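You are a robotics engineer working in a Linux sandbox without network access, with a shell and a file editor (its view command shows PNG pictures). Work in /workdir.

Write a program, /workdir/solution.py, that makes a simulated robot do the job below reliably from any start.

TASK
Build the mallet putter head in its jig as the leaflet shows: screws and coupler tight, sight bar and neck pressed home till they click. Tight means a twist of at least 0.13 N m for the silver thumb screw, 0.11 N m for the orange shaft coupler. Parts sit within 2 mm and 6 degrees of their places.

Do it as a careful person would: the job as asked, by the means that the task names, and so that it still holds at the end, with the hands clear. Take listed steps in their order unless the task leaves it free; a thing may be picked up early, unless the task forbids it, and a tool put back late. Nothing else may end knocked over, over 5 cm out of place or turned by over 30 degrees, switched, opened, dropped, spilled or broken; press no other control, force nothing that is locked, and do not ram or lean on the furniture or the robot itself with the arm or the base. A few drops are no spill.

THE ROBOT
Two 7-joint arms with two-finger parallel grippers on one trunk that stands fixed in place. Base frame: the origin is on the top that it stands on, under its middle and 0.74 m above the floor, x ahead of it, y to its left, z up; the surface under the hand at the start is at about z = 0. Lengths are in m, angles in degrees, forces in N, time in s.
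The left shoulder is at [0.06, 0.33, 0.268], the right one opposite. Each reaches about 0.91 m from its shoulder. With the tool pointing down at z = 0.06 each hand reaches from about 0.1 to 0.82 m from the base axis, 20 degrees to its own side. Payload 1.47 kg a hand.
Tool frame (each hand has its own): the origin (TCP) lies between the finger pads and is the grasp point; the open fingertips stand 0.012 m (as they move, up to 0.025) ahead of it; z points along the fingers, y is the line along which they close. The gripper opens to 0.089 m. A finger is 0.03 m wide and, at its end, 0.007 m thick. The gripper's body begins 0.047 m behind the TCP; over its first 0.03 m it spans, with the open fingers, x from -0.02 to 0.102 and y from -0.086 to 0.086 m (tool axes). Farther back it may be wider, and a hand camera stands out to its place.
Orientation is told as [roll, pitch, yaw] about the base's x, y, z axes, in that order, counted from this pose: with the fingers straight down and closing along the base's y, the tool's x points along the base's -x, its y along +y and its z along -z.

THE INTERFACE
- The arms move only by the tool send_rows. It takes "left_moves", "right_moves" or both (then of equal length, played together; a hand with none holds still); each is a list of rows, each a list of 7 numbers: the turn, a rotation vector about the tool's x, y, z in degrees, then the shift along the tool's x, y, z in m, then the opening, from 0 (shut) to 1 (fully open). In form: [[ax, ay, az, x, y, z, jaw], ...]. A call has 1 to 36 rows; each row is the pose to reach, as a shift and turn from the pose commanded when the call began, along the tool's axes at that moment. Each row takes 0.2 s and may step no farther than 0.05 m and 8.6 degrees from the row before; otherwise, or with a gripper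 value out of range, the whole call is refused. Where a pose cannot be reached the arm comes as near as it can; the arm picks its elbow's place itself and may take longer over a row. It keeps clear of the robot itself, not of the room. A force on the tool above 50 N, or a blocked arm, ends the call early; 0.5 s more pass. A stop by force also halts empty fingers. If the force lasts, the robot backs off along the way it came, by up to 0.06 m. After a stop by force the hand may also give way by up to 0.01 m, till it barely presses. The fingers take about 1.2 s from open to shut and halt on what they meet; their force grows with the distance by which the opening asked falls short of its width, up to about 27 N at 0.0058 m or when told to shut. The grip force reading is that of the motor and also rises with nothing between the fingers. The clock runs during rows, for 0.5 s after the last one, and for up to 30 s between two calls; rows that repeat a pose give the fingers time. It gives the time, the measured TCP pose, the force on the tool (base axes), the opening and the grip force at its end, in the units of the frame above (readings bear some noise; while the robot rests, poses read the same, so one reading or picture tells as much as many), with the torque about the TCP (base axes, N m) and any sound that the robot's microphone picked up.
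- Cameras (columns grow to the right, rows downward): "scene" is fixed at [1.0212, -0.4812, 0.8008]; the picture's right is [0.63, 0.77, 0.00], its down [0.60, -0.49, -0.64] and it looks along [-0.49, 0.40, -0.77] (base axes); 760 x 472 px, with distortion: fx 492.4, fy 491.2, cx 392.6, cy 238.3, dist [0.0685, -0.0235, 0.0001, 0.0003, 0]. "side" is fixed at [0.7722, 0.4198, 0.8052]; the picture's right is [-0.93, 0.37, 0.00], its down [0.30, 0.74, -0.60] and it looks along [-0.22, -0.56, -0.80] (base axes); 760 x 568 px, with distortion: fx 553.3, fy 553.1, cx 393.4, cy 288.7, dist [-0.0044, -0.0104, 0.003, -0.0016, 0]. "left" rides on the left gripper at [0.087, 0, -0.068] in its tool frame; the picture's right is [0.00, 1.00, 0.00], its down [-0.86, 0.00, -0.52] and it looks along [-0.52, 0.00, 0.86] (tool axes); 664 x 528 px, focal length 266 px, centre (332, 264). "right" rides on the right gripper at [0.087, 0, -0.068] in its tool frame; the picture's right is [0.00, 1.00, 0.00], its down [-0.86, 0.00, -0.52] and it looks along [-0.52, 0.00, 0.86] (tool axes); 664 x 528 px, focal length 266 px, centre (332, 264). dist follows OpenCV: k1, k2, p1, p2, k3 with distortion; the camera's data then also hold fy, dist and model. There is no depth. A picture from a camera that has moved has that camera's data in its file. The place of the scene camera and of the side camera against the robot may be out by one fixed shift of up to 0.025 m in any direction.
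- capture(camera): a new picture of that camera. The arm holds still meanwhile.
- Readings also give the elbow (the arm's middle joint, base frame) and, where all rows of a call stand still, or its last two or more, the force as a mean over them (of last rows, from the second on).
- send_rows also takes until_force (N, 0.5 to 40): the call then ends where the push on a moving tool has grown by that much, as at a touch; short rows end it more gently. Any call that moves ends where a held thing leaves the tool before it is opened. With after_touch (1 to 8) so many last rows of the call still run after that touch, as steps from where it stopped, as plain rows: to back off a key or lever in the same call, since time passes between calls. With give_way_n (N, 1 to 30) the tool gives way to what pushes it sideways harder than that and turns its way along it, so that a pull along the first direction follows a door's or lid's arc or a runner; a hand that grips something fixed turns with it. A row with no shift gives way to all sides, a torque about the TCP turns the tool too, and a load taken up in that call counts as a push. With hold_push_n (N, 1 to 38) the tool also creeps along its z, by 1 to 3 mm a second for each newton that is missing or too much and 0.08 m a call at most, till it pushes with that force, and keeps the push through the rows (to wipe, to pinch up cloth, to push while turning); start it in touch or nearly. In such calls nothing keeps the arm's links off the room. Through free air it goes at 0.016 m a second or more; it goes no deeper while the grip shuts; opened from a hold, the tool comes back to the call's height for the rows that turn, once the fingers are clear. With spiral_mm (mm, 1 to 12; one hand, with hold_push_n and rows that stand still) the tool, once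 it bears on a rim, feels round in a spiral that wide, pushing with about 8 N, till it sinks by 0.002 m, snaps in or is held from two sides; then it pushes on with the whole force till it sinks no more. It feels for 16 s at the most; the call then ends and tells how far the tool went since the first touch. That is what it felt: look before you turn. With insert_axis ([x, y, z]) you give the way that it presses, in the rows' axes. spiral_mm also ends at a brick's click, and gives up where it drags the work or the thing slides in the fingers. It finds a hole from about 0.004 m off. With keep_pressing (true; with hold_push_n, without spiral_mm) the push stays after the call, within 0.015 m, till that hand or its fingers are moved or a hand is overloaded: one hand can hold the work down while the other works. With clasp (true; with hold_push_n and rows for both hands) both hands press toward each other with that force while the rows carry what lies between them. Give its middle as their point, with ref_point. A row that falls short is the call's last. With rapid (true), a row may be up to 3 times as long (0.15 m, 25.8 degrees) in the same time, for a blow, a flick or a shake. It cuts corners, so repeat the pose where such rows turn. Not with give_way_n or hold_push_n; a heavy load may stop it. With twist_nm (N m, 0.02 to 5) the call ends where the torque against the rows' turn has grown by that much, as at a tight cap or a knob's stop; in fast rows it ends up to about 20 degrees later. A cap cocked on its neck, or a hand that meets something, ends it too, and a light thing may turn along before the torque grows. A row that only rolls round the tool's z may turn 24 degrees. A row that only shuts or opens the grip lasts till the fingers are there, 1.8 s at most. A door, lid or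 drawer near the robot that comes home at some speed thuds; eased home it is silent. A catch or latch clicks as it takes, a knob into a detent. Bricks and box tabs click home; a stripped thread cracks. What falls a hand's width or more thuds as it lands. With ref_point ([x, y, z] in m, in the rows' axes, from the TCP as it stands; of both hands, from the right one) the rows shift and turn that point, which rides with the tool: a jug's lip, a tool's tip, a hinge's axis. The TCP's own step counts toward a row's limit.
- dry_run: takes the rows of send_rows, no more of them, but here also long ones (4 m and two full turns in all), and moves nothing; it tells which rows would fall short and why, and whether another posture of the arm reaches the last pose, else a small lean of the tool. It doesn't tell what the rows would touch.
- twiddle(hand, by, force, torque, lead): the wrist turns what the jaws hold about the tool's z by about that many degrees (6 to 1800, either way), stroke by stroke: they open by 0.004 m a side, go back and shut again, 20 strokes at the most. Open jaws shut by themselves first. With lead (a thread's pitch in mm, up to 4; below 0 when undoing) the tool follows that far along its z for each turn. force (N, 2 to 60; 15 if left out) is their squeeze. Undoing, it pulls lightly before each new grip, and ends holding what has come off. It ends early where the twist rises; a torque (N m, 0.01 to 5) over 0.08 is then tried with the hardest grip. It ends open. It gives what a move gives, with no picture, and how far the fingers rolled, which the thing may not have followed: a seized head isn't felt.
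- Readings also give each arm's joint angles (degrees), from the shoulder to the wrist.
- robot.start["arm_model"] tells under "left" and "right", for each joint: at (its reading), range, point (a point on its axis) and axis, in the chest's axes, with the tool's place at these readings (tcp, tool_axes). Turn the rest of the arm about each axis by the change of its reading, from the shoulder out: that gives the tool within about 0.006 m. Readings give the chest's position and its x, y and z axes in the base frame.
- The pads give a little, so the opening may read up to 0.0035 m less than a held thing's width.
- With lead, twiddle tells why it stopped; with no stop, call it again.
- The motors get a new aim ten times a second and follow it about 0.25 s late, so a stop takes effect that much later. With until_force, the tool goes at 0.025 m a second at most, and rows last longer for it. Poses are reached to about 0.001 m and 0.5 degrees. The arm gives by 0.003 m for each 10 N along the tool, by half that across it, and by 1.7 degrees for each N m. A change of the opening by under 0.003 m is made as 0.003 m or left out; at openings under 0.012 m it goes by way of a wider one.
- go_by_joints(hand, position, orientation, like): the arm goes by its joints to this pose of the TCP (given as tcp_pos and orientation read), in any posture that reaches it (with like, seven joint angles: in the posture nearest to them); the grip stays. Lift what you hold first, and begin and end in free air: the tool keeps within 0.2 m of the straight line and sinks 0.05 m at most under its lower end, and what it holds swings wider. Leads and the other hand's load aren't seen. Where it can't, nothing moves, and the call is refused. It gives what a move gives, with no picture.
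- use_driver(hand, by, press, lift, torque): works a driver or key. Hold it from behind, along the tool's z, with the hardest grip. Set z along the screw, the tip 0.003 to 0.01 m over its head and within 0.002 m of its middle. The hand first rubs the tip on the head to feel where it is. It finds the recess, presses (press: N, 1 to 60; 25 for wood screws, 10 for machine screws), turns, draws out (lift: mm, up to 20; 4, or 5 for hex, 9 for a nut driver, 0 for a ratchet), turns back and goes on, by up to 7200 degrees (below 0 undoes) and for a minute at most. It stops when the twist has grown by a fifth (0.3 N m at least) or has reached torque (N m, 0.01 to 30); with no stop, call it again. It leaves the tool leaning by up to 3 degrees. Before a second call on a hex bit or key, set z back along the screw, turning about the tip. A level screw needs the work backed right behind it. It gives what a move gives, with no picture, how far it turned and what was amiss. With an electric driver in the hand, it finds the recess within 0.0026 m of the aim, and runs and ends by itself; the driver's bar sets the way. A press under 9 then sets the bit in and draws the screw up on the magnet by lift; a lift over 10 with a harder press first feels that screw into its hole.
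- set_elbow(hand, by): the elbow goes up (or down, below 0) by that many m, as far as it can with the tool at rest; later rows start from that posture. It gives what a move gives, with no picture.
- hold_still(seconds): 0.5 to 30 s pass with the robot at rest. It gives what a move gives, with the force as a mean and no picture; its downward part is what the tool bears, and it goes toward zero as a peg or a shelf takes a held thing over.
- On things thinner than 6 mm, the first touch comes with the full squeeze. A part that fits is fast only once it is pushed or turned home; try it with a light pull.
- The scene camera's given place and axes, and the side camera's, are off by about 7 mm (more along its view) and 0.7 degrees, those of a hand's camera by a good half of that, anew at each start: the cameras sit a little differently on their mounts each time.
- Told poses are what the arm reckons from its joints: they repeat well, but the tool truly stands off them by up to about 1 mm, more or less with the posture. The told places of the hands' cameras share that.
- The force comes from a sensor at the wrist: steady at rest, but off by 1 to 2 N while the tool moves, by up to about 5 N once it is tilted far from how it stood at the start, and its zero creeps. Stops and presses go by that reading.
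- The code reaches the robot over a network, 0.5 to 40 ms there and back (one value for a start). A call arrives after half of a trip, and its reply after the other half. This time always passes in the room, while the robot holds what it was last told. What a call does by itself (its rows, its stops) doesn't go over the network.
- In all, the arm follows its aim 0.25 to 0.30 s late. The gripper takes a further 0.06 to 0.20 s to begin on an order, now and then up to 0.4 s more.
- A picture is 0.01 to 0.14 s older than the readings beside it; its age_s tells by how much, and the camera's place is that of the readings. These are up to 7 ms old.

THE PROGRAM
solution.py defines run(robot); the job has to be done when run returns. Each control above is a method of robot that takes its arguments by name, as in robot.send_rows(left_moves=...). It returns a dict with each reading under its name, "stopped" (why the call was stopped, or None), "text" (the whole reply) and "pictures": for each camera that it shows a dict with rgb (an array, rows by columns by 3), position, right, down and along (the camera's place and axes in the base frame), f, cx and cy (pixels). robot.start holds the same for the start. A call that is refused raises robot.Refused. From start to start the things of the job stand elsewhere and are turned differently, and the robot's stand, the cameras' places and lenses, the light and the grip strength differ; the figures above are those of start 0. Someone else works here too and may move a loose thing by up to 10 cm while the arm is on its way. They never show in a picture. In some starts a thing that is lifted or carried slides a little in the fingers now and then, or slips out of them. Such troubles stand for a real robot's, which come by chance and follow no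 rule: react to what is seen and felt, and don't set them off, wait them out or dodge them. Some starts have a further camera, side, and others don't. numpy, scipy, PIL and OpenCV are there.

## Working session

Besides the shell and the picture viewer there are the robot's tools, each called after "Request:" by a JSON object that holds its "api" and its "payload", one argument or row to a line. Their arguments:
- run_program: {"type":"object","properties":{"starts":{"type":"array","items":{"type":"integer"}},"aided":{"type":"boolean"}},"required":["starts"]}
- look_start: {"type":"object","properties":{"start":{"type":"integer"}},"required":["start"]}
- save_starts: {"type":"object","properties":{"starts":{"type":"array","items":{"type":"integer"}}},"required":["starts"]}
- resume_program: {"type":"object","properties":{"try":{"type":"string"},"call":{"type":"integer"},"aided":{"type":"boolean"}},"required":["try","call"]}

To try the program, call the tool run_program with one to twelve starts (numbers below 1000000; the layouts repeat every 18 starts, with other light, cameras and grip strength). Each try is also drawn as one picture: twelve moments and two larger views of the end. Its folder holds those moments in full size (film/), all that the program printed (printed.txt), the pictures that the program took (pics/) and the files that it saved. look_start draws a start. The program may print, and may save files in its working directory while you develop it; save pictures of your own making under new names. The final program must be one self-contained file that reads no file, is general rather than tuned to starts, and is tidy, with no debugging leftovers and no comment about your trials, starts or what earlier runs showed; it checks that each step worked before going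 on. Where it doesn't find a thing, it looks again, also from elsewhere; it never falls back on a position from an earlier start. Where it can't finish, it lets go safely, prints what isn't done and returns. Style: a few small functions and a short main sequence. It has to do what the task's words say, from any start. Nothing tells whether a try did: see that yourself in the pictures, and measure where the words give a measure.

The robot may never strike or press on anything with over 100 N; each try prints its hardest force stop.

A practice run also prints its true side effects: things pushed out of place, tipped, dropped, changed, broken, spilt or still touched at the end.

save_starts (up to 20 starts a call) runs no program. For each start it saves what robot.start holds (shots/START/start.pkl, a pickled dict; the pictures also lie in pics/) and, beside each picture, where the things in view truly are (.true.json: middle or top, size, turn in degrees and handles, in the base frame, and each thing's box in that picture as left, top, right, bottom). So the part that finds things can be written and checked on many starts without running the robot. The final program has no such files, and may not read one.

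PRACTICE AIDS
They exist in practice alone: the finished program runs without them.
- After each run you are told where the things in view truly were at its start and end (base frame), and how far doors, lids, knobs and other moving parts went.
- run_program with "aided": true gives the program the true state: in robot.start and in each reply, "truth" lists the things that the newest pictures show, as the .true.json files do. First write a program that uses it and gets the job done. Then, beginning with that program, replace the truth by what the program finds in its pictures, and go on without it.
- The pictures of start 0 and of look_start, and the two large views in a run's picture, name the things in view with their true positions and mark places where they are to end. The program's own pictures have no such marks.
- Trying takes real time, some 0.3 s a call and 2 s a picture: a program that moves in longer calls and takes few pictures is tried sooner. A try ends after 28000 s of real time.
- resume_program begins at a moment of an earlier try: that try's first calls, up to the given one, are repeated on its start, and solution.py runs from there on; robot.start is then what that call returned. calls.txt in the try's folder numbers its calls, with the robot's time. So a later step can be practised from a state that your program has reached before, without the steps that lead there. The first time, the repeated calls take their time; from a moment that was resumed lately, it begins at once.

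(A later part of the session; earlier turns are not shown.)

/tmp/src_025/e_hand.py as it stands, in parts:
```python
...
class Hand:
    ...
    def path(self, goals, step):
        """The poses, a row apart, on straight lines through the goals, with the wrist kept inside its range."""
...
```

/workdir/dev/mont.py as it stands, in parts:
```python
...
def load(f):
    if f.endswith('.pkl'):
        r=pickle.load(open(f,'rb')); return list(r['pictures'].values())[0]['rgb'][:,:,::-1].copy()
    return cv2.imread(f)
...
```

```bash
cd /workdir; cat > dev/flow.py <<'E'
import sys, json, glob, os
d = sys.argv[1]
calls = [l.split() for l in open(f'{d}/calls.txt')]
pics = sorted(p for p in glob.glob(f'{d}/pics/*.json') if not os.path.basename(p).startswith('000'))
k = 0; out = []; last = 0; run = []
for n, t, _, name in calls:
    t = float(t)
    if name == 'capture':
        j = json.load(open(pics[k])); nm = os.path.basename(pics[k])[:-5]; k += 1
        out.append(f"{' '.join(run)} | #{n} {t:.0f}s {nm} {[round(1000*x) for x in j['position']]}")
        run = []
    else:
        run.append(f"{name[0].upper() if name != 'send_rows' else ''}{t - last:.1f}")
    last = t
out.append(' '.join(run))
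print('\n'.join(out))
E
python3 dev/flow.py runs/025_start120 | sed -n '26,170p' | cut -c1-260
```

```text
1.5 | #57 83s 066_left [620, 536, 199]
22.7 5.5 | #60 111s 070_right [652, -167, 139]
1.4 | #62 112s 073_right [562, -166, 139]
1.1 | #64 114s 075_right [609, -96, 140]
2.1 1.7 1.5 1.4 2.1 | #70 122s 082_right [607, 66, 149]
1.2 | #72 124s 084_right [527, 66, 148]
1.2 | #74 125s 086_right [567, 126, 147]
1.8 1.3 1.3 1.3 1.7 | #80 132s 093_right [611, 96, 144]
1.4 | #82 134s 096_right [520, 96, 144]
1.2 | #84 135s 098_right [566, 136, 144]
4.0 1.1 1.3 4.0 | #89 145s 104_right [458, -395, 126]
1.2 | #91 146s 106_right [514, -388, 126]
1.2 | #93 148s 108_right [475, -462, 125]
1.8 1.8 1.9 2.3 1.3 2.0 2.1 | #101 161s 118_right [622, -287, 198]
1.5 | #103 162s 120_right [471, -348, 197]
1.6 | #105 164s 122_right [621, -408, 198]
1.6 | #107 165s 124_right [470, -468, 198]
1.6 | #109 167s 127_right [622, -527, 197]
1.6 | #111 169s 129_right [470, -588, 198]
1.5 | #113 170s 131_right [622, -648, 198]
13.4 | #115 184s 134_right [505, -357, 125]
1.1 | #117 185s 136_right [451, -350, 125]
1.2 | #119 186s 138_right [466, -284, 124]
3.2 1.7 1.8 1.4 7.0 4.2 1.1 | #127 206s 148_left [660, 119, 288]
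1.1 | #129 207s 150_left [648, 179, 235]
1.2 | #131 208s 152_left [630, 133, 247]
0.9 2.2 1.5 1.5 1.3 1.4 1.1 2.5 5.2 | #141 226s 163_left [516, 14, 145]
1.2 | #143 227s 165_left [596, 14, 144]
1.5 | #145 229s 168_left [556, -46, 149]
6.3 1.2 1.1 1.3 1.2 | #151 240s 174_left [602, 96, 146]
1.4 | #153 241s 177_left [511, 96, 145]
1.1 | #155 242s 179_left [556, 136, 145]
4.2 1.3 1.3 3.6 5.2 | #161 258s 186_right [524, -248, 129]
1.4 | #163 259s 188_right [523, -159, 130]
1.1 | #165 260s 190_right [541, -205, 130]
3.3 1.7 1.6 1.3 5.0 2.2 1.1 | #173 277s 199_left [564, 248, 211]
1.2 | #175 278s 201_left [486, 248, 189]
1.1 | #177 279s 203_left [526, 216, 197]
1.0 2.0 1.5 1.4 1.1 1.3 1.1 6.6 6.2 | #187 301s 214_left [523, -23, 146]
1.2 | #189 302s 216_left [546, 34, 146]
1.3 | #191 304s 219_left [560, -38, 147]
2.1 1.2 1.4 1.3 0.9 | #197 311s 225_left [522, -49, 145]
1.2 | #199 312s 227_left [573, 15, 146]
1.2 | #201 313s 229_left [566, -46, 146]
2.8 1.2 1.4 3.6 3.3 | #207 325s 236_right [600, -354, 139]
1.1 | #209 326s 238_right [602, -264, 140]
1.2 | #211 328s 240_right [672, -313, 139]
2.1 1.7 1.5 1.3 3.0 | #217 337s 246_right [545, 46, 146]
1.2 | #219 338s 248_right [523, 103, 145]
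1.0 | #221 339s 251_right [561, 117, 145]
1.9 1.2 1.4 1.3 1.1 | #227 346s 257_right [572, 63, 144]
1.2 | #229 348s 259_right [524, 128, 144]
1.2 | #231 349s 261_right [569, 125, 144]
2.7 1.4 1.3 3.9 | #236 358s 267_right [668, -232, 132]
1.4 | #238 359s 269_right [671, -142, 132]
1.4 | #240 361s 271_right [741, -190, 131]
2.1 1.7 1.3 1.3 5.1 6.3 1.1 | #248 380s 280_left [537, 96, 345]
1.2 | #250 381s 282_left [615, 96, 324]
1.1 | #252 382s 284_left [567, 93, 303]
1.0 1.4 1.5 1.3 1.2 1.3 1.1 2.5 5.0 | #262 398s 294_left [570, -40, 145]
1.2 | #264 400s 297_left [569, 40, 146]
1.6 | #266 401s 299_left [629, 0, 149]
1.9 1.2 2.6 1.4 1.3 1.1 | #273 411s 306_left [599, -45, 145]
1.4 | #275 412s 308_left [599, 46, 145]
1.2 | #277 413s 310_left [639, 0, 144]
1.8 1.3 1.3 3.6 G1.8 3.6 | #284 427s 318_right [607, -315, 140]
1.3 | #286 428s 320_right [597, -226, 140]
1.2 | #288 429s 322_right [671, -263, 139]
2.0 1.7 1.5 1.3 3.7 | #294 439s 328_right [570, 39, 145]
1.4 | #296 441s 330_right [569, 120, 145]
1.2 | #298 442s 332_right [630, 79, 145]
2.0 1.2 1.2 1.3 1.3 | #304 449s 339_right [600, 34, 144]
1.4 | #306 450s 341_right [600, 125, 144]
1.2 | #308 452s 343_right [640, 80, 145]
2.3 1.4 1.3 2.8 | #313 459s 348_right [512, -142, 143]
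1.2 | #315 460s 350_right [555, -94, 143]
1.1 | #317 462s 352_right [553, -178, 143]
3.2 1.7 1.3 1.3 7.8 | #323 477s 359_right [501, 80, 143]
1.5 | #325 478s 361_right [500, -1, 144]
1.2 | #327 480s 363_right [440, 39, 145]
2.1 1.1 1.3 1.3 1.4 | #333 487s 369_right [475, 84, 155]
1.3 | #335 488s 371_right [475, -6, 156]
1.1 | #337 489s 373_right [435, 39, 156]
8.0 5.3 | #340 502s 377_left [535, 195, 144]
1.6 | #342 504s 379_left [513, 246, 167]
1.3 | #344 505s 381_left [536, 279, 194]
4.8 1.8 1.3 1.3 3.9 6.7 1.1 | #352 526s 390_right [533, -28, 373]
1.2 | #354 528s 392_right [455, -28, 356]
1.1 | #356 529s 394_right [501, -23, 334]
1.0 1.5 1.5 1.6 1.1 1.3 1.1 2.2 4.1 | #366 544s 404_right [561, -16, 156]
1.6 | #368 546s 406_right [522, 53, 165]
1.2 | #370 547s 408_right [593, 47, 166]
1.8 1.3 2.1 T18.8 5.4 T40.4 5.3 T41.4 5.4 T33.5 1.3 1.6 5.8 1.3 1.3 1.4 3.7 4.8 | #389 723s 431_left [552, 303, 196]
1.6 | #391 725s 433_left [522, 363, 195]
1.6 | #393 727s 435_left [565, 386, 196]
4.9 1.8 1.3 1.3 2.9 1.3 1.1 1.3 3.6 | #403 746s 446_left [529, 390, 135]
1.2 | #405 747s 448_left [548, 458, 135]
1.3 | #407 749s 450_left [570, 375, 135]
2.4 1.7 1.5 1.4 6.4 6.8 1.1 | #415 770s 458_right [533, -27, 374]
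1.3 | #417 771s 460_right [455, -26, 357]
1.1 | #419 772s 462_right [502, -21, 335]
1.0 2.2 1.5 1.3 1.3 1.3 1.2 2.1 3.6 | #429 788s 473_right [561, 54, 176]
1.6 | #431 789s 475_right [522, 122, 163]
1.5 | #433 791s 477_right [593, 118, 175]
2.0 1.3 2.1 T27.8 0.9 T49.5 1.0 T49.4 0.9 T33.4 1.0 1.5 8.2 1.3 1.5 1.3 3.8 2.7 | #452 980s 500_left [669, 320, 139]
1.9 | #454 982s 502_left [580, 327, 197]
1.6 | #456 984s 504_left [628, 393, 165]
3.0 1.7 1.6 1.3 3.9 | #462 996s 510_left [551, 1, 164]
1.3 | #464 997s 512_left [552, 81, 163]
1.2 | #466 998s 514_left [612, 41, 162]
1.8 1.4 2.1 2.5 1.3 2.6 | #473 1010s 521_left [536, 221, 174]
2.0 | #475 1012s 523_left [532, 310, 175]
1.6 | #477 1013s 525_left [604, 268, 197]
2.2 1.7 1.5 1.4 2.3 | #483 1022s 531_left [580, 44, 193]
1.1 | #485 1024s 533_left [580, 124, 193]
1.2 | #487 1025s 535_left [640, 84, 192]
2.0 1.6 2.1 2.2 1.3 3.4 | #494 1037s 543_left [663, 192, 173]
1.8 | #496 1039s 545_left [661, 282, 131]
1.3 | #498 1040s 547_left [732, 239, 132]
2.9 1.8 1.3 1.3 5.2 6.8 1.1 | #506 1061s 555_right [522, -17, 377]
1.1 | #508 1062s 557_right [445, -17, 355]
1.2 | #510 1063s 559_right [492, -14, 336]
0.9 1.7 1.5 1.5 1.4 1.3 1.1 2.1 4.4 | #520 1079s 569_right [601, 43, 210]
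2.0 | #522 1081s 572_right [600, 122, 210]
1.6 | #524 1083s 574_right [661, 82, 212]
1.7 2.1 1.1 1.3 1.7 | #530 1091s 580_right [631, 37, 202]
1.3 | #532 1092s 582_right [632, 128, 203]
1.2 | #534 1093s 584_right [671, 81, 202]
3.9 G2.0 28.5 | #538 1128s 588_left [484, 118, 134]
1.1 | #540 1129s 590_left [532, 134, 133]
1.6 | #542 1130s 592_left [499, 56, 173]
22.3 1.7 1.5 1.3 3.5 1.3 1.3 1.4 3.5 | #552 1168s 603_left [529, 394, 134]
1.3 | #554 1169s 605_left [529, 482, 134]
1.2 | #556 1170s 607_left [577, 450, 134]
2.0 1.7 1.3 1.2 4.8 6.5 1.2 | #564 1189s 615_right [524, -18, 374]
1.1 | #566 1190s 617_right [446, -18, 354]
1.2 | #568 1192s 619_right [494, -14, 333]
0.9 2.3 1.5 1.6 1.1 1.3 1.1 2.2 3.5 | #578 1207s 629_right [617, 61, 210]
2.0 | #580 1209s 631_right [578, 131, 211]
1.6 | #582 1211s 633_right [649, 125, 213]
1.7 1.4 2.1 T27.9 0.9 T49.5 0.9 T18.9 1.3 1.5 4.6 1.4 1.3 1.3 3.7
```

```bash
cd /workdir; sed -n 93,101p runs/025_start120/calls.txt; cp solution.py /tmp/final_025.py; cat > solution.py <<'E'
def run(robot):
    print(robot.start['text'])
E
```

```text
93 147.5 s capture
94 149.3 s send_rows
95 151.1 s send_rows
96 153.0 s send_rows
97 155.3 s send_rows
98 156.6 s send_rows
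99 158.6 s send_rows
100 160.7 s send_rows
101 160.7 s capture
```

Request:
{"api": "resume_program", "payload": {
  "try": "025_start120",
  "call": 96
}}

```text
start 120: the program ran to its end; ended at 153 s after 0 calls; force stops 1, the hardest at 50 N; side effects: pt damper is still touched; picture: runs/026_start120/film.png
truly, at the start (base frame, m): gold putter weight middle [0.653, -0.185, 0.008], turned 89.0 degrees; gold putter weight middle [0.584, -0.272, 0.017], turned -137.0 degrees; blue putter weight middle [0.454, -0.203, 0.008], turned 88.0 degrees; blue putter weight middle [0.583, -0.308, 0.017], turned -168.0 degrees; white face insert middle [0.606, -0.183, 0.017], turned 88.0 degrees; red damper strip middle [0.467, -0.375, 0.003], turned -175.0 degrees; green crown plate middle [0.507, -0.103, 0.021], turned -148.0 degrees; black ferrule middle [0.645, 0.237, 0.007], turned 91.0 degrees; silver thumb screw middle [0.507, 0.321, 0.019], turned 139.0 degrees; silver thumb screw middle [0.487, 0.206, 0.019], turned -123.0 degrees; white sight bar middle [0.623, 0.307, 0.015], turned 177.0 degrees; gray putter neck middle [0.517, 0.265, 0.05], turned 90.0 degrees; orange shaft coupler middle [0.484, 0.142, 0.009], turned -79.0 degrees; putter weight board middle [0.548, -0.226, 0.008], turned 88.0 degrees; putter leaflet middle [0.243, 0.059, 0.133], turned 79.0 degrees; putter neck board middle [0.55, 0.265, 0.012], turned 90.0 degrees
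truly, at the end (base frame, m): gold putter weight middle [0.653, -0.185, 0.008], turned 89.0 degrees; gold putter weight middle [0.584, -0.272, 0.017], turned -137.0 degrees; blue putter weight middle [0.454, -0.203, 0.008], turned 88.0 degrees; blue putter weight middle [0.583, -0.308, 0.017], turned -168.0 degrees; white face insert middle [0.566, 0.04, 0.023], turned 90.0 degrees; red damper strip middle [0.459, -0.37, 0.002], turned 176.0 degrees; green crown plate middle [0.507, -0.103, 0.021], turned -148.0 degrees; black ferrule middle [0.645, 0.237, 0.007], turned 91.0 degrees; silver thumb screw middle [0.507, 0.321, 0.019], turned 139.0 degrees; silver thumb screw middle [0.487, 0.206, 0.019], turned -123.0 degrees; white sight bar middle [0.623, 0.307, 0.015], turned 177.0 degrees; gray putter neck middle [0.517, 0.265, 0.05], turned 90.0 degrees; orange shaft coupler middle [0.484, 0.142, 0.009], turned -79.0 degrees; putter weight board middle [0.548, -0.226, 0.008], turned 88.0 degrees; putter neck board middle [0.55, 0.265, 0.012], turned 90.0 degrees; mallet head middle [0.527, 0.04, 0.023], turned 90.0 degrees
t: 153.0
left_tcp_pos: [0.4997, 0.4099, 0.2999]
left_orientation: [0.1, -0.1, -90.0]
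left_contact_force: [-0.5, -0.2, 0.2]
left_mean force: [-0.4, -0.38, 0.09]
left_torque: [0.04, -0.06, 0.01]
left_grip_width: 0.0887
left_grasp_force: 0.1
left_joint angles: [-17.7, -6.4, 6.9, 112.0, 0.9, 74.2, 78.9]
left_elbow: [0.08, 0.3301, 0.5649]
right_tcp_pos: [0.4729, -0.3809, 0.0304]
right_orientation: [1.5, 0.3, 95.2]
right_contact_force: [1.5, -0.1, 5.2]
right_mean force: [-0.22, -0.19, 5.54]
right_torque: [0.11, -0.11, -0.04]
right_grip_width: 0.0279
right_grasp_force: 2.4
right_joint angles: [3.1, 12.6, -9.6, 139.0, 2.9, 30.0, 76.0]
right_elbow: [0.1751, -0.3329, 0.543]
right joints allow a turn about the tool's z of: [140.0, -300.0]
chest position: [0.0002, 0.0001, 0.268]
chest axes: [[1.0, 0.0, 0.0001], [0.0, 1.0, -0.0001], [-0.0001, 0.0001, 1.0]]
stops so far: 1, the hardest at 50 N
stopped in row 1 (right hand): the force on the tool passed its limit at 50 N (the readings are from after the stop); the commanded pose is now the measured one
```

Request:
{"api": "resume_program", "payload": {
  "try": "025_start120",
  "call": 95
}}

```text
start 120: the program ran to its end; ended at 151 s after 0 calls; force stops 0; side effects: none; picture: runs/027_start120/film.png
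truly, at the start (base frame, m): gold putter weight middle [0.653, -0.185, 0.008], turned 89.0 degrees; gold putter weight middle [0.584, -0.272, 0.017], turned -137.0 degrees; blue putter weight middle [0.454, -0.203, 0.008], turned 88.0 degrees; blue putter weight middle [0.583, -0.308, 0.017], turned -168.0 degrees; white face insert middle [0.606, -0.183, 0.017], turned 88.0 degrees; red damper strip middle [0.467, -0.375, 0.003], turned -175.0 degrees; green crown plate middle [0.507, -0.103, 0.021], turned -148.0 degrees; black ferrule middle [0.645, 0.237, 0.007], turned 91.0 degrees; silver thumb screw middle [0.507, 0.321, 0.019], turned 139.0 degrees; silver thumb screw middle [0.487, 0.206, 0.019], turned -123.0 degrees; white sight bar middle [0.623, 0.307, 0.015], turned 177.0 degrees; gray putter neck middle [0.517, 0.265, 0.05], turned 90.0 degrees; orange shaft coupler middle [0.484, 0.142, 0.009], turned -79.0 degrees; putter weight board middle [0.548, -0.226, 0.008], turned 88.0 degrees; putter leaflet middle [0.243, 0.059, 0.133], turned 79.0 degrees; putter neck board middle [0.55, 0.265, 0.012], turned 90.0 degrees
truly, at the end (base frame, m): gold putter weight middle [0.653, -0.185, 0.008], turned 89.0 degrees; gold putter weight middle [0.584, -0.272, 0.017], turned -137.0 degrees; blue putter weight middle [0.454, -0.203, 0.008], turned 88.0 degrees; blue putter weight middle [0.583, -0.308, 0.017], turned -168.0 degrees; white face insert middle [0.566, 0.04, 0.023], turned 90.0 degrees; red damper strip middle [0.467, -0.375, 0.003], turned -175.0 degrees; green crown plate middle [0.507, -0.103, 0.021], turned -148.0 degrees; black ferrule middle [0.645, 0.237, 0.007], turned 91.0 degrees; silver thumb screw middle [0.507, 0.321, 0.019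], turned 139.0 degrees; silver thumb screw middle [0.487, 0.206, 0.019], turned -123.0 degrees; white sight bar middle [0.623, 0.307, 0.015], turned 177.0 degrees; gray putter neck middle [0.517, 0.265, 0.05], turned 90.0 degrees; orange shaft coupler middle [0.484, 0.142, 0.009], turned -79.0 degrees; putter weight board middle [0.548, -0.226, 0.008], turned 88.0 degrees; putter neck board middle [0.55, 0.265, 0.012], turned 90.0 degrees; mallet head middle [0.527, 0.04, 0.023], turned 90.0 degrees
t: 151.1
left_tcp_pos: [0.4997, 0.4099, 0.2999]
left_orientation: [0.1, -0.1, -90.0]
left_contact_force: [-0.3, -0.4, 0.2]
left_torque: [0.06, -0.05, 0.01]
left_grip_width: 0.0887
left_grasp_force: 0.0
left_joint angles: [-17.7, -6.4, 6.9, 112.0, 0.9, 74.2, 78.9]
left_elbow: [0.08, 0.3301, 0.5651]
right_tcp_pos: [0.4686, -0.3799, 0.0235]
right_orientation: [1.9, 0.7, 94.9]
right_contact_force: [0.1, -0.5, 0.4]
right_torque: [0.1, 0.01, -0.02]
right_grip_width: 0.0663
right_grasp_force: 0.1
right_joint angles: [3.5, 13.3, -9.7, 139.7, 2.4, 29.0, 77.0]
right_elbow: [0.1781, -0.3319, 0.5408]
right joints allow a turn about the tool's z of: [140.0, -300.0]
chest position: [0.0002, 0.0001, 0.268]
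chest axes: [[1.0, 0.0, 0.0], [0.0, 1.0, 0.0], [0.0, 0.0, 1.0]]
```

```bash
cd /workdir; cp /tmp/final_025.py solution.py; python3 - <<'E'
import cv2, numpy as np
ims=[cv2.imread(f'runs/025_start120/pics/{n}_right.png') for n in ('104','106','108','134','136','138')]
cv2.imwrite('v/b.png', np.vstack([np.hstack(ims[:3]), np.hstack(ims[3:])]))
E
cat src/g_grip.py src/c_things.py
```

```text
# ------------------------------------------------------------------------------------------------ choosing a grip

# A grip's tool is the tool's pose in the part's frame; with a final grip the part can be put into its place.
Grip = collections.namedtuple('Grip', 'cost tool width opening final')
CORNERS = grid([0, 1], [0, 1], [0, 1])
BOX_EDGES = np.array([p for p in grid(*[np.linspace(0, 1, 9)] * 3) if (p % 1 == 0).sum() > 1])


def gap(boxes, tool, points):
    """How near the points come to the boxes of a gripper, up to 4 mm."""
    local = moved(inv(tool), points)
    local = local[(local[:, 2] < -42) | ((abs(local[:, 0]) < 21) & (local[:, 2] < 29))][:, None]
    off = np.maximum(np.maximum(boxes[:, 0] - local, local - boxes[:, 1]), 0)
    return np.sqrt(np.einsum('ijk,ijk->ij', off, off).min(initial=16))


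def edge_points(boxes):
    return (boxes[:, :1] + BOX_EDGES * (boxes[:, 1:] - boxes[:, :1])).reshape(-1, 3)


def lowest(boxes, tool):
    return moved(tool, boxes[:, CORNERS, [0, 1, 2]])[..., 2].min()


def rear(tool, opening=OPEN):
    """How far out a gripper keeps, counted like the foot of a leaflet that leans back behind the work."""
    return (moved(tool, edge_points(gripper_boxes(opening))) @ (1, 0, 0.5)).min()


def room(boxes, tool, points, floor=0.0):
    """How near a gripper comes to the points and to the table."""
    low = lowest(boxes, tool)
    return min(low - floor + 0.5, gap(boxes, tool, points[points[:, 2] > low - 4])) if low > floor else 0


def surroundings(things, at):
    """The points of the things that a gripper at this place might touch."""
    points = np.vstack([np.zeros((0, 3))] + [thing.skin for thing in things])
    return points[(points[:, 2] > 1) & (norm(points[:, :2] - at[:2], axis=1) < 40 + 2 * points[:, 2])]


def awkward(hand, tool):
    """A cost for an arm's pose; the camera is to keep away from the leaflet behind the work."""
    return (abs(wrap(lean_and_yaw(tool)[1] - 180)) / 110) ** 4 if hand.can_reach(tool) else np.inf


def down_of(axis):
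    """The direction in a part's frame from which the tilt of fingers that close along this axis is counted."""
    return -X if axis[2] else -Z


@functools.cache
def grips(part, hold, tilt):
    """The grips on one of a part's holds with the fingers tilted by so much from the part's own 'down'."""
    axis, width, point = part.holds[hold]
    z, found = pose(turn=axis * tilt)[:3, :3] @ down_of(axis), []
    for flip, aside, depth in grid((1, -1), (0, 5, -5, 9, -9, 11, -11, 12.5, -12.5, 14, -14), (4.5, 3, 1.5, 0, -1.5)):
        tool = np.eye(4)
        tool[:3, :3] = np.c_[np.cross(axis * flip, z), axis * flip, z]
        tool[:3, 3] = point + tool[:3, :3] @ (aside, 0, depth - fingertip(width))
        skin = moved(inv(tool), part.shape.skin)
        if gap(gripper_boxes(width), AS_IS, skin[abs(skin[:, 1]) > width / 2 + 0.3]) > 0.8:
            final = hold == 0 and depth > 0 and (tilt == aside == 0 if part.torque else abs(tilt) < 30)
            slant = (tilt / 8) ** 2 if final else 3 + (((tilt + 45) % 90 - 45) / 18) ** 2
            cost = (aside / 7) ** 2 + (4.5 - depth) ** 2 / 2 + slant
            found += [Grip(cost + (8 - play) / 3, tool, width, max(width + play, 12.5), final) for play in (8, 5)]
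    return sorted(found, key=first)


def options(part):
    """(cost, the part's pose up to its symmetry, grip) for all grips from about above, the best first."""
    found = []
    for symmetry, (hold, (axis, _, _)) in itertools.product(part.symmetries, enumerate(part.holds)):
        T = part.T @ symmetry
        steepest = np.degrees(np.arctan2(-T[2, :3] @ np.cross(axis, down_of(axis)), -T[2, :3] @ down_of(axis)))
        for tilt in range(-174, 181, 6):
            lean = np.degrees(np.arccos(np.cos(np.radians(tilt - steepest)) * norm(np.cross(T[2, :3], axis)) * 0.9999))
            if lean < 32 and (tilt % 90 == 0 if axis[2] else tilt % 12 == 0 or (tilt + 6) % 90 < 13):
                found += [(grip.cost + (lean / 15) ** 2 + 5 * part.misses[grip.width], T, grip)
                          for grip in grips(part, hold, tilt)]
    return sorted(found, key=first)


@functools.cache
def second_grip(part, tool, width):
    """The cost of passing a part on, and the other hand's (symmetry, final grip), if there is one."""
    best, tool, giver = (np.inf, None), np.reshape(tool, (4, 4)), gripper_boxes(width + 8, width)
    takers = [grip for grip in grips(part, 0, 0) if grip.final and grip.cost < 3.1 and grip.opening > grip.width + 7]
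    taker = gripper_boxes(takers[0].opening, takers[0].width)
    giver_edges, taker_edges = edge_points(giver), edge_points(taker)
    for grip, symmetry in itertools.product(takers, [s for s in part.symmetries if abs(s[0, 0]) > 0.99]):
        between = inv(tool) @ symmetry @ grip.tool
        cost = grip.cost + 1 + between[2, 0] + 30 * max(between[2, 2], 0)
        if cost < best[0] and gap(giver, inv(between), taker_edges[:len(BOX_EDGES)]) > 0.9:
            space = min(gap(giver, inv(between), taker_edges), gap(taker, between, giver_edges))
            if space > 0.9:
                best = min(best, (cost + 2 * max(2 - space, 0), (symmetry, grip)), key=first)
    return best


def choose_grip(hand, part, things):
    """The best (cost, part's pose, grip, other hand's grip if it has to be turned over) for a part where it lies."""
    points, floor = surroundings(things, part.centre), min(part.skin[:, 2].min() - 0.25, 0)
    beside = points[points[:, 2] > part.skin[:, 2].min() + 3] - part.centre
    best, aside = (np.inf, None, None, None), 7 if norm(beside[:, :2], axis=1).min(initial=99) < 45 else 25
    for cost, T, grip in options(part):
        if cost > best[0]:
            break
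        space = room(gripper_boxes(grip.opening, grip.width), T @ grip.tool, points, floor)
        cost += 2 * max(3 - space, 0) ** 2 + awkward(hand, T @ grip.tool) if space > 0.9 else np.inf
        cost += max(min(part.centre[0] - 8, FREE) - rear(T @ grip.tool, grip.opening), 0) / 3
        if cost < best[0]:
            passing, second = (0, None) if grip.final else second_grip(part, tuple(grip.tool.flat), grip.width)
            best = min(best, (cost + passing, T, grip, second), (cost + aside, T, grip, None), key=first)
    return best


def way_out(hand, part, things):
    """The level shift that best takes a part into the open, and within reach, without running it into anything."""
    points, skin = np.vstack([thing.skin[::17] for thing in things]), part.skin[::5] + 1.5 * Z

    def cost(way):
        end = part.centre + way
        blocked = inside(things, skin + np.linspace(0.1, 1, 10)[:, None, None] * way).mean()
        crowded = (norm((points - end)[:, :2], axis=1) < part.shape.radius + 20).sum() / 1000
        stretch = max(norm(hand.arm(upright(end, 0))) + 50 - hand.reach, 0) + max(430 - end[0], 0)
        return 100 * blocked + crowded + stretch / 40

    return min((45 * spin(z=a)[:3, 0] for a in range(0, 360, 15)), key=cost)


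# --------------------------------------------------------------------------------------------------------- things

# A look is the middle and the spread of log(red / green), log(green / blue) and log(brightness) against the table's,
# and the quality of fit that counts as a find for that material.
Look = collections.namedtuple('Look', 'colour spread enough')
BLUE, GOLD = Look((-0.7, -0.6, -0.7), (0.4, 0.4, 1.5), 0.55), Look((0.22, 0.9, -0.5), (0.25, 0.4, 1.5), 0.55)
RED, ORANGE = Look((0.83, 0.12, -0.8), (0.35, 0.2, 1.5), 0.55), Look((0.75, 0.62, -0.6), (0.3, 0.3, 1.5), 0.47)
GREEN, BLACK = Look((-0.5, 0.27, -1), (0.3, 0.25, 1.5), 0.47), Look((0.03, 0.1, -1.3), (0.2, 0.4, 0.6), 0.47)
WHITE, SILVER = Look((0, 0, 0.3), (0.12, 0.13, 0.6), 0.57), Look((0, 0.02, -0.2), (0.12, 0.15, 0.8), 0.55)
SHINY, IVORY = Look((0.04, 0.07, -0.25), (0.14, 0.18, 0.8), 0.42), Look((0.01, 0.02, 0.1), (0.13, 0.15, 0.9), 0.56)
WOOD, GREY = Look((0.12, 0.21, 0), (0.1, 0.09, 1), 0.44), Look((0.05, 0.08, -0.8), (0.12, 0.17, 0.4), 0.38)
FREE = 370  # The leaflet stands somewhere behind this x.
ROLLS = [spin(z=a) for a in range(0, 360, 15)]
ROLLS_AND_FLIPS = ROLLS + [roll @ spin(y=180) for roll in ROLLS]


def leaning(rests, axis, leans=(0, 15)):
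    return [pose(turn=axis * lean) @ rest for lean in leans for rest in rests]


def tipped(by, step):
    return [pose(turn=by * spin(z=a)[:3, 0]) for a in range(0, 360, step)]


class Thing:
    """Something on the table. T is its pose, or None while that is not known; 'near' is where to look for it first."""
    holds, tumbles, doubts = (), (), 0

    def __init__(self, name, shape, look, rests=(AS_IS,)):
        self.name, self.shape, self.look, self.rests, self.T, self.near = name, shape, look, rests, None, None

    @property
    def skin(self):
        return moved(self.T, self.shape.skin)

    @property
    def centre(self):
        return moved(self.T, self.shape.centre)

    def lose(self, near):
        self.T, self.near = None, near

    def nearness(self, places):
        """1 where a lost thing is expected, falling toward 0 far from there and among the leaflet's drawings."""
        if self.T is not None or self.near is None:
            return 1
        away = np.maximum(norm(places[..., :2] - self.near[:2], axis=-1) - 120, 0)
        return np.clip((places[..., 0] - FREE) / 50 + 0.4, 0, 1) / (1 + (away / 70) ** 3)


class Part(Thing):
    """A loose thing that goes to a seat on its base.

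    A hold is (closing axis, width, point between the pads); only the first one lets a hand put the part in.
    The part meets the rim of its seat at the height 'rim' above it and slides down to the height 'catch'. From there
    it is pressed till it clicks, or turned to a torque if it has one. Then it is 'home'.
    Once it has been lost, it may lie in one of its 'tumbles' as well as in one of its usual 'rests'.
    """
    tumbles = leaning([spin(y=a) for a in range(0, 360, 30)], X, (0, 20, -20))

    def __init__(self, name, shape, look, rests, symmetries, holds, base, seat, rim, catch=0.0, torque=0.0):
        super().__init__(name, shape, look, rests)
        self.symmetries = [pose(shape.centre) @ turn @ pose(-shape.centre) for turn in symmetries]
        self.holds, self.base, self.offset, self.rim, self.catch, self.torque = holds, base, seat, rim, catch, torque
        self.home, self.jammed, self.misses = False, False, collections.Counter()

    @property
    def seat(self):
        return self.base.T @ pose(self.offset)

    @property
    def height(self):
        """How far the part stands above its place; infinite unless it has entered its seat."""
        if self.T is None:
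            return np.inf
        x, y, z = moved(inv(self.seat), self.centre) - self.shape.centre
        askew = min(turn_between(self.seat, self.T @ symmetry) for symmetry in self.symmetries)
        return z if np.hypot(x, y) < 3 and askew < 13 and z < max(self.rim - 2, self.catch + 2) else np.inf


def make_things():
    """The jig, the two boards, and the parts in the leaflet's order."""
    jig = Thing('jig', JIG, SILVER)
    round_rests, half_turn = (AS_IS, spin(y=90)), (AS_IS, spin(z=180))
    insert = Part('face insert', INSERT, WHITE, leaning((*round_rests, spin(y=-90)), X, (0, 15, -15)), [AS_IS],
                  [(X, 8, (1.5, 0, 13)), (Y, 58, (0, 0, 8)), (Z, 16, (0, 0, 8))], jig, (34.55, 0, 15), 16)
    damper = Part('damper', DAMPER, RED, leaning(round_rests, X), half_turn,
                  [(X, 5, (0, 0, 13)), (Y, 58, (0, 0, 8)), (Z, 16, (0, 0, 8))], jig, (25.75, 0, 15), 16)
    weights = [Part(name, WEIGHT, look, round_rests, ROLLS_AND_FLIPS, [(Y, 16, (0, 0, 13)), (Z, 16, (0, 0, 8))],
                    jig, (*at, 15), 16)
               for name, look, pockets in (('blue weight', BLUE, BLUE_POCKETS), ('gold weight', GOLD, GOLD_POCKETS))
               for at in pockets]
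    crown = Part('crown', CROWN, GREEN, [AS_IS, *tipped(11, 45)], [AS_IS], [(Y, 12, (-4, 0, 10))], jig, (0, 0, TOP), 4)
    crown.tumbles = tipped(21, 30) + tipped(31, 24)
    screws = [Part('thumb screw', SCREW, SHINY, [spin(y=a) for a in (0, 67, 97, 180)], ROLLS,
                   [(Y, 19.4, (0, 0, 22.3)), (Y, 9.6, (0, 0, 12)), (Z, 26.5, (0, 0, 13.2))],
                   jig, (*at, 26), 9, 5.5, 0.13)
              for at in SCREW_HOLES]
    bar = Part('sight bar', BAR, IVORY, leaning((AS_IS, spin(x=90), spin(x=180)), Y), half_turn,
               [(Y, 18, (0, 0, 8)), (X, 50, (0, 0, 6)), (Z, 12, (0, 0, 6))], crown, (-6, 0, 4), 8, 2)
    neck = Part('neck', NECK, GREY, (AS_IS, spin(x=90), spin(x=-90)), [AS_IS],
                [(Y, 13.6, (-3, 0, 39)), (X, 11.5, (0, 0, 20)), (Y, 13.4, (0, 0, 20))], jig, (31, 43, 18.3), 13, 2)
    ferrule = Part('ferrule', FERRULE, BLACK, round_rests, ROLLS_AND_FLIPS,
                   [(Y, 14.6, (0, 0, 14)), (Z, 18, (0, 0, 9))], neck, (12, 0, 50.6), 28.4)
    coupler = Part('coupler', COUPLER, ORANGE, [spin(y=a) for a in (0, 73, 90, 105, 180)], ROLLS,
                   [(Y, 19, (0, 0, 15)), (Y, 19, (0, 0, 4)), (Y, 14.2, (0, 0, 26)), (Z, 33.7, (0, 0, 16.8))],
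                   neck, (12, 0, 68.6), 10.4, 5.5, 0.11)
    return [jig, Thing('weight board', WEIGHT_BOARD, WOOD), Thing('neck board', NECK_BOARD, WOOD),
            insert, damper, *weights, crown, *screws, bar, neck, ferrule, coupler]
```

View /workdir/v/b.png

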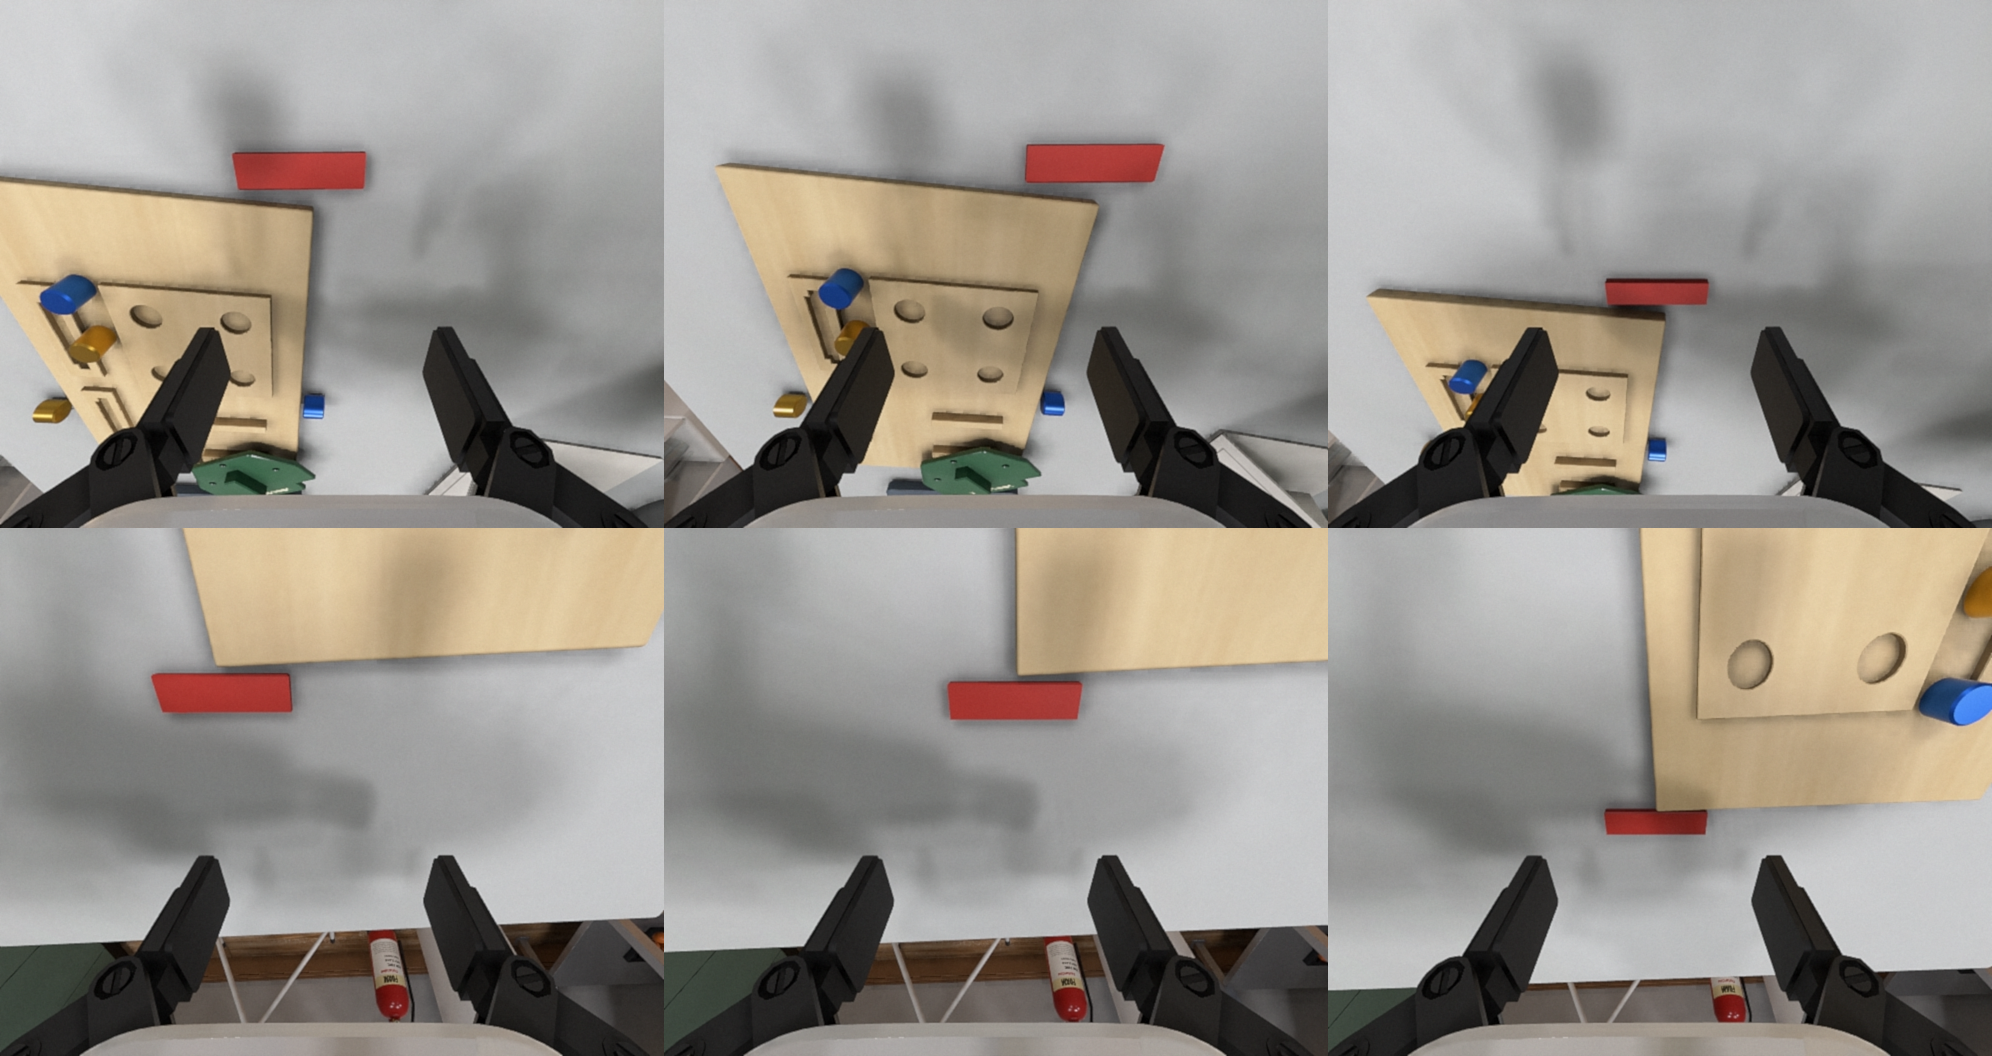

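```bash
cd /workdir; cat > dev/retry.py <<'E'
import sys, json, glob, os
for d in sys.argv[1:]:
    calls = [l.split() for l in open(f'{d}/calls.txt')]
    pics = sorted(p for p in glob.glob(f'{d}/pics/*.json') if not os.path.basename(p).startswith('000'))
    k = 0; groups = []; gap = 9; tw = ''
    for n, t, _, name in calls:
        if name == 'capture':
            j = json.load(open(pics[k])); nm = os.path.basename(pics[k])[:-5]; k += 1
            if gap > 1 or groups[-1][3] != nm[4] or groups[-1][0] in (3,) and False:
                groups.append([0, int(n), float(t), nm[4], [round(1000*x) for x in j['position']], tw, gap]); tw = ''
            groups[-1][0] += 1; gap = 0
        else:
            gap += 1; tw += 'T' * (name == 'twiddle')
    print(d[-3:], ' '.join(f"{g[5]}{'*' if g[0] > 3 else ''}{g[3]}{g[0] if g[0] != 3 else ''}{'H' if g[4][2] > 230 else ''}@{g[2]:.0f}" for g in groups), tw)
E
python3 dev/retry.py runs/025_start1*
```

```text
114 *r13H@15 *l13H@58 r@108 r@120 r@132 r@145 r@156 r@170 r@184 lH@206 l@224 l@252 r@267 r@279 r@288 r@301 r@315 r@325 r@337 r@351 r@361 l@377 l@392 *l6@402 rH@435 r@453 TTTTl@691 rH@716 r@733 TTTTl@968 l@982 l@996 l@1008 l@1022 l@1034 *l6@1064 rH@1093 r@1112 TTT
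115 *r13H@16 *l13H@60 r@110 r@124 r@135 r@150 r@165 r@176 r@191 r@205 r@215 r@226 r@239 r@248 r@260 r@273 r@283 r@294 r@307 r@317 l@334 l@350 *l6@360 rH@394 r@412 TTTTl@672 rH@698 r@717 TTTTl@951 l@965 l@979 l@992 l@1020 r@1040 l@1072 l@1085 *l6@1116 l@1172 rH@1197 l@1232 l@1245 TTTT
116 *r13H@16 *l13H@69 r@116 r@131 r@148 r@161 r@173 r@183 r@196 r@208 r@219 r@229 r@242 r@251 r@262 r@275 r@285 r@295 r@308 r@318 r@329 r@343 r@353 l@364 l@389 rH@411 r@429 TTTTl@657 l@677 rH@701 r@719 TTTTl@969 l@986 l@1017 l@1030 l@1064 *l20@1075 l@1170 r@1190 r@1213 l@1249 l@1260 *l6@1271 l@1303 rH@1328 r@1349 TTT
117 *r13H@12 *l13H@56 r@105 r@118 r@137 r@150 r@162 r@171 r@184 r@197 r@226 r@237 r@249 r@258 r@269 r@282 r@292 r@303 r@316 r@325 r@336 *r10@360 r@402 r@412 l@426 l@447 r@465 *r10@496 lH@549 l@575 TTTTl@795 *l10@805 rH@852 r@876 TTTTl@1107 l@1121 l@1135 l@1148 l@1174 l@1186 *l6@1216 l@1246 rH@1268 r@1287 TTT
118 *r13H@15 *l13H@60 r@107 r@122 r@133 r@152 r@169 r@179 r@191 r@204 r@213 r@225 r@237 r@247 r@259 r@271 r@282 r@292 r@304 r@315 r@325 r@340 r@351 l@367 l@390 r@409 r@434 T*r13@484 r@530 lH@551 l@578 TTTTl@754 l@781 rH@803 r@822 TTTTl@1001 rH@1026 r@1046 l@1064 l@1077 r@1097 r@1108 r@1120 l@1132 l@1154 rH@1180 r@1198 TTT
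119 *r13H@16 *l13H@63 r@116 r@132 r@148 r@161 r@174 r@184 r@198 r@212 r@222 r@232 r@246 r@255 r@267 r@281 r@292 r@302 r@316 r@327 r@338 r@358 r@369 l@393 rH@422 r@441 TTTTl@676 l@704 rH@726 r@744 TTTTl@939 l@955 l@969 l@982 l@1005 l@1018 *l6@1030 r@1058 r@1082 TTT
120 *r13H@16 *l13H@62 r@111 r@122 r@132 r@145 *r10@161 lH@206 l@226 l@240 r@258 l@277 l@301 l@311 r@325 r@337 r@346 r@358 lH@380 l@398 l@411 r@427 r@439 r@449 r@459 r@477 r@487 l@502 rH@526 r@544 TTTTl@723 l@746 rH@770 r@788 TTTTl@980 l@996 l@1010 l@1022 l@1037 rH@1061 r@1079 r@1091 l@1128 l@1168 rH@1189 r@1207 TTT
121 *r13H@15 *l13H@69 r@118 r@136 r@152 r@164 r@178 r@210 r@223 r@236 r@246 r@257 *r10@268 r@302 r@330 r@342 r@355 r@375 r@385 r@398 r@408 l@423 l@435 *l6@446 l@479 rH@506 r@525 TTTTl@721 l@748 rH@773 r@790 TTTTl@1001 l@1016 l@1031 l@1046 l@1079 l@1094 *l6@1123 l@1170 rH@1193 r@1212 TTT
122 *r13H@15 *l13H@60 r@108 r@123 r@134 r@147 r@159 r@169 r@183 l@203 l@231 l@241 r@257 r@269 r@279 r@290 r@303 r@314 r@324 r@337 r@348 r@359 *r10@374 r@419 r@430 l@447 l@476 rH@499 r@518 TTTTl@704 l@724 rH@748 r@767 TTTTl@976 l@990 l@1004 l@1017 l@1050 l@1063 *l6@1074 rH@1110 r@1129 TTT
123 *r13H@15 *l13H@59 r@117 r@132 r@142 r@156 r@176 r@204 r@216 r@231 r@241 r@252 r@264 r@275 r@288 lH@311 l@330 l@353 r@368 r@380 r@390 l@407 l@422 *l6@432 l@471 rH@494 r@512 TTTTl@755 l@784 r@804 r@828 TTTTl@1067 l@1093 l@1108 l@1122 l@1137 l@1157 r@1178 r@1201 r@1213 l@1243 *l10@1283 l@1362 rH@1386 r@1405 TTT
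124 *r13H@15 *l13H@60 r@108 r@120 r@130 r@142 r@155 r@165 r@177 r@190 r@200 r@211 r@224 r@251 r@262 r@274 r@284 r@294 r@306 r@316 r@328 r@341 r@352 l@362 rH@387 r@406 TTTTl@588 l@611 rH@634 r@651 TTTTl@829 rH@854 r@877 l@903 l@916 l@931 l@944 *l6@956 *l10@974 r@1015 r@1041 TTT
125 *r13H@16 *l13H@59 r@108 lH@135 l@163 l@191 r@209 r@225 r@240 r@253 r@266 r@284 r@296 lH@318 l@339 l@354 r@369 *r10@387 r@421 r@431 r@440 r@453 r@464 r@475 r@492 r@503 l@521 rH@544 r@563 TTTTl@797 rH@832 r@850 TTTTl@1040 l@1054 l@1069 l@1084 l@1099 l@1112 *l6@1123 rH@1154 r@1172 TTT
```

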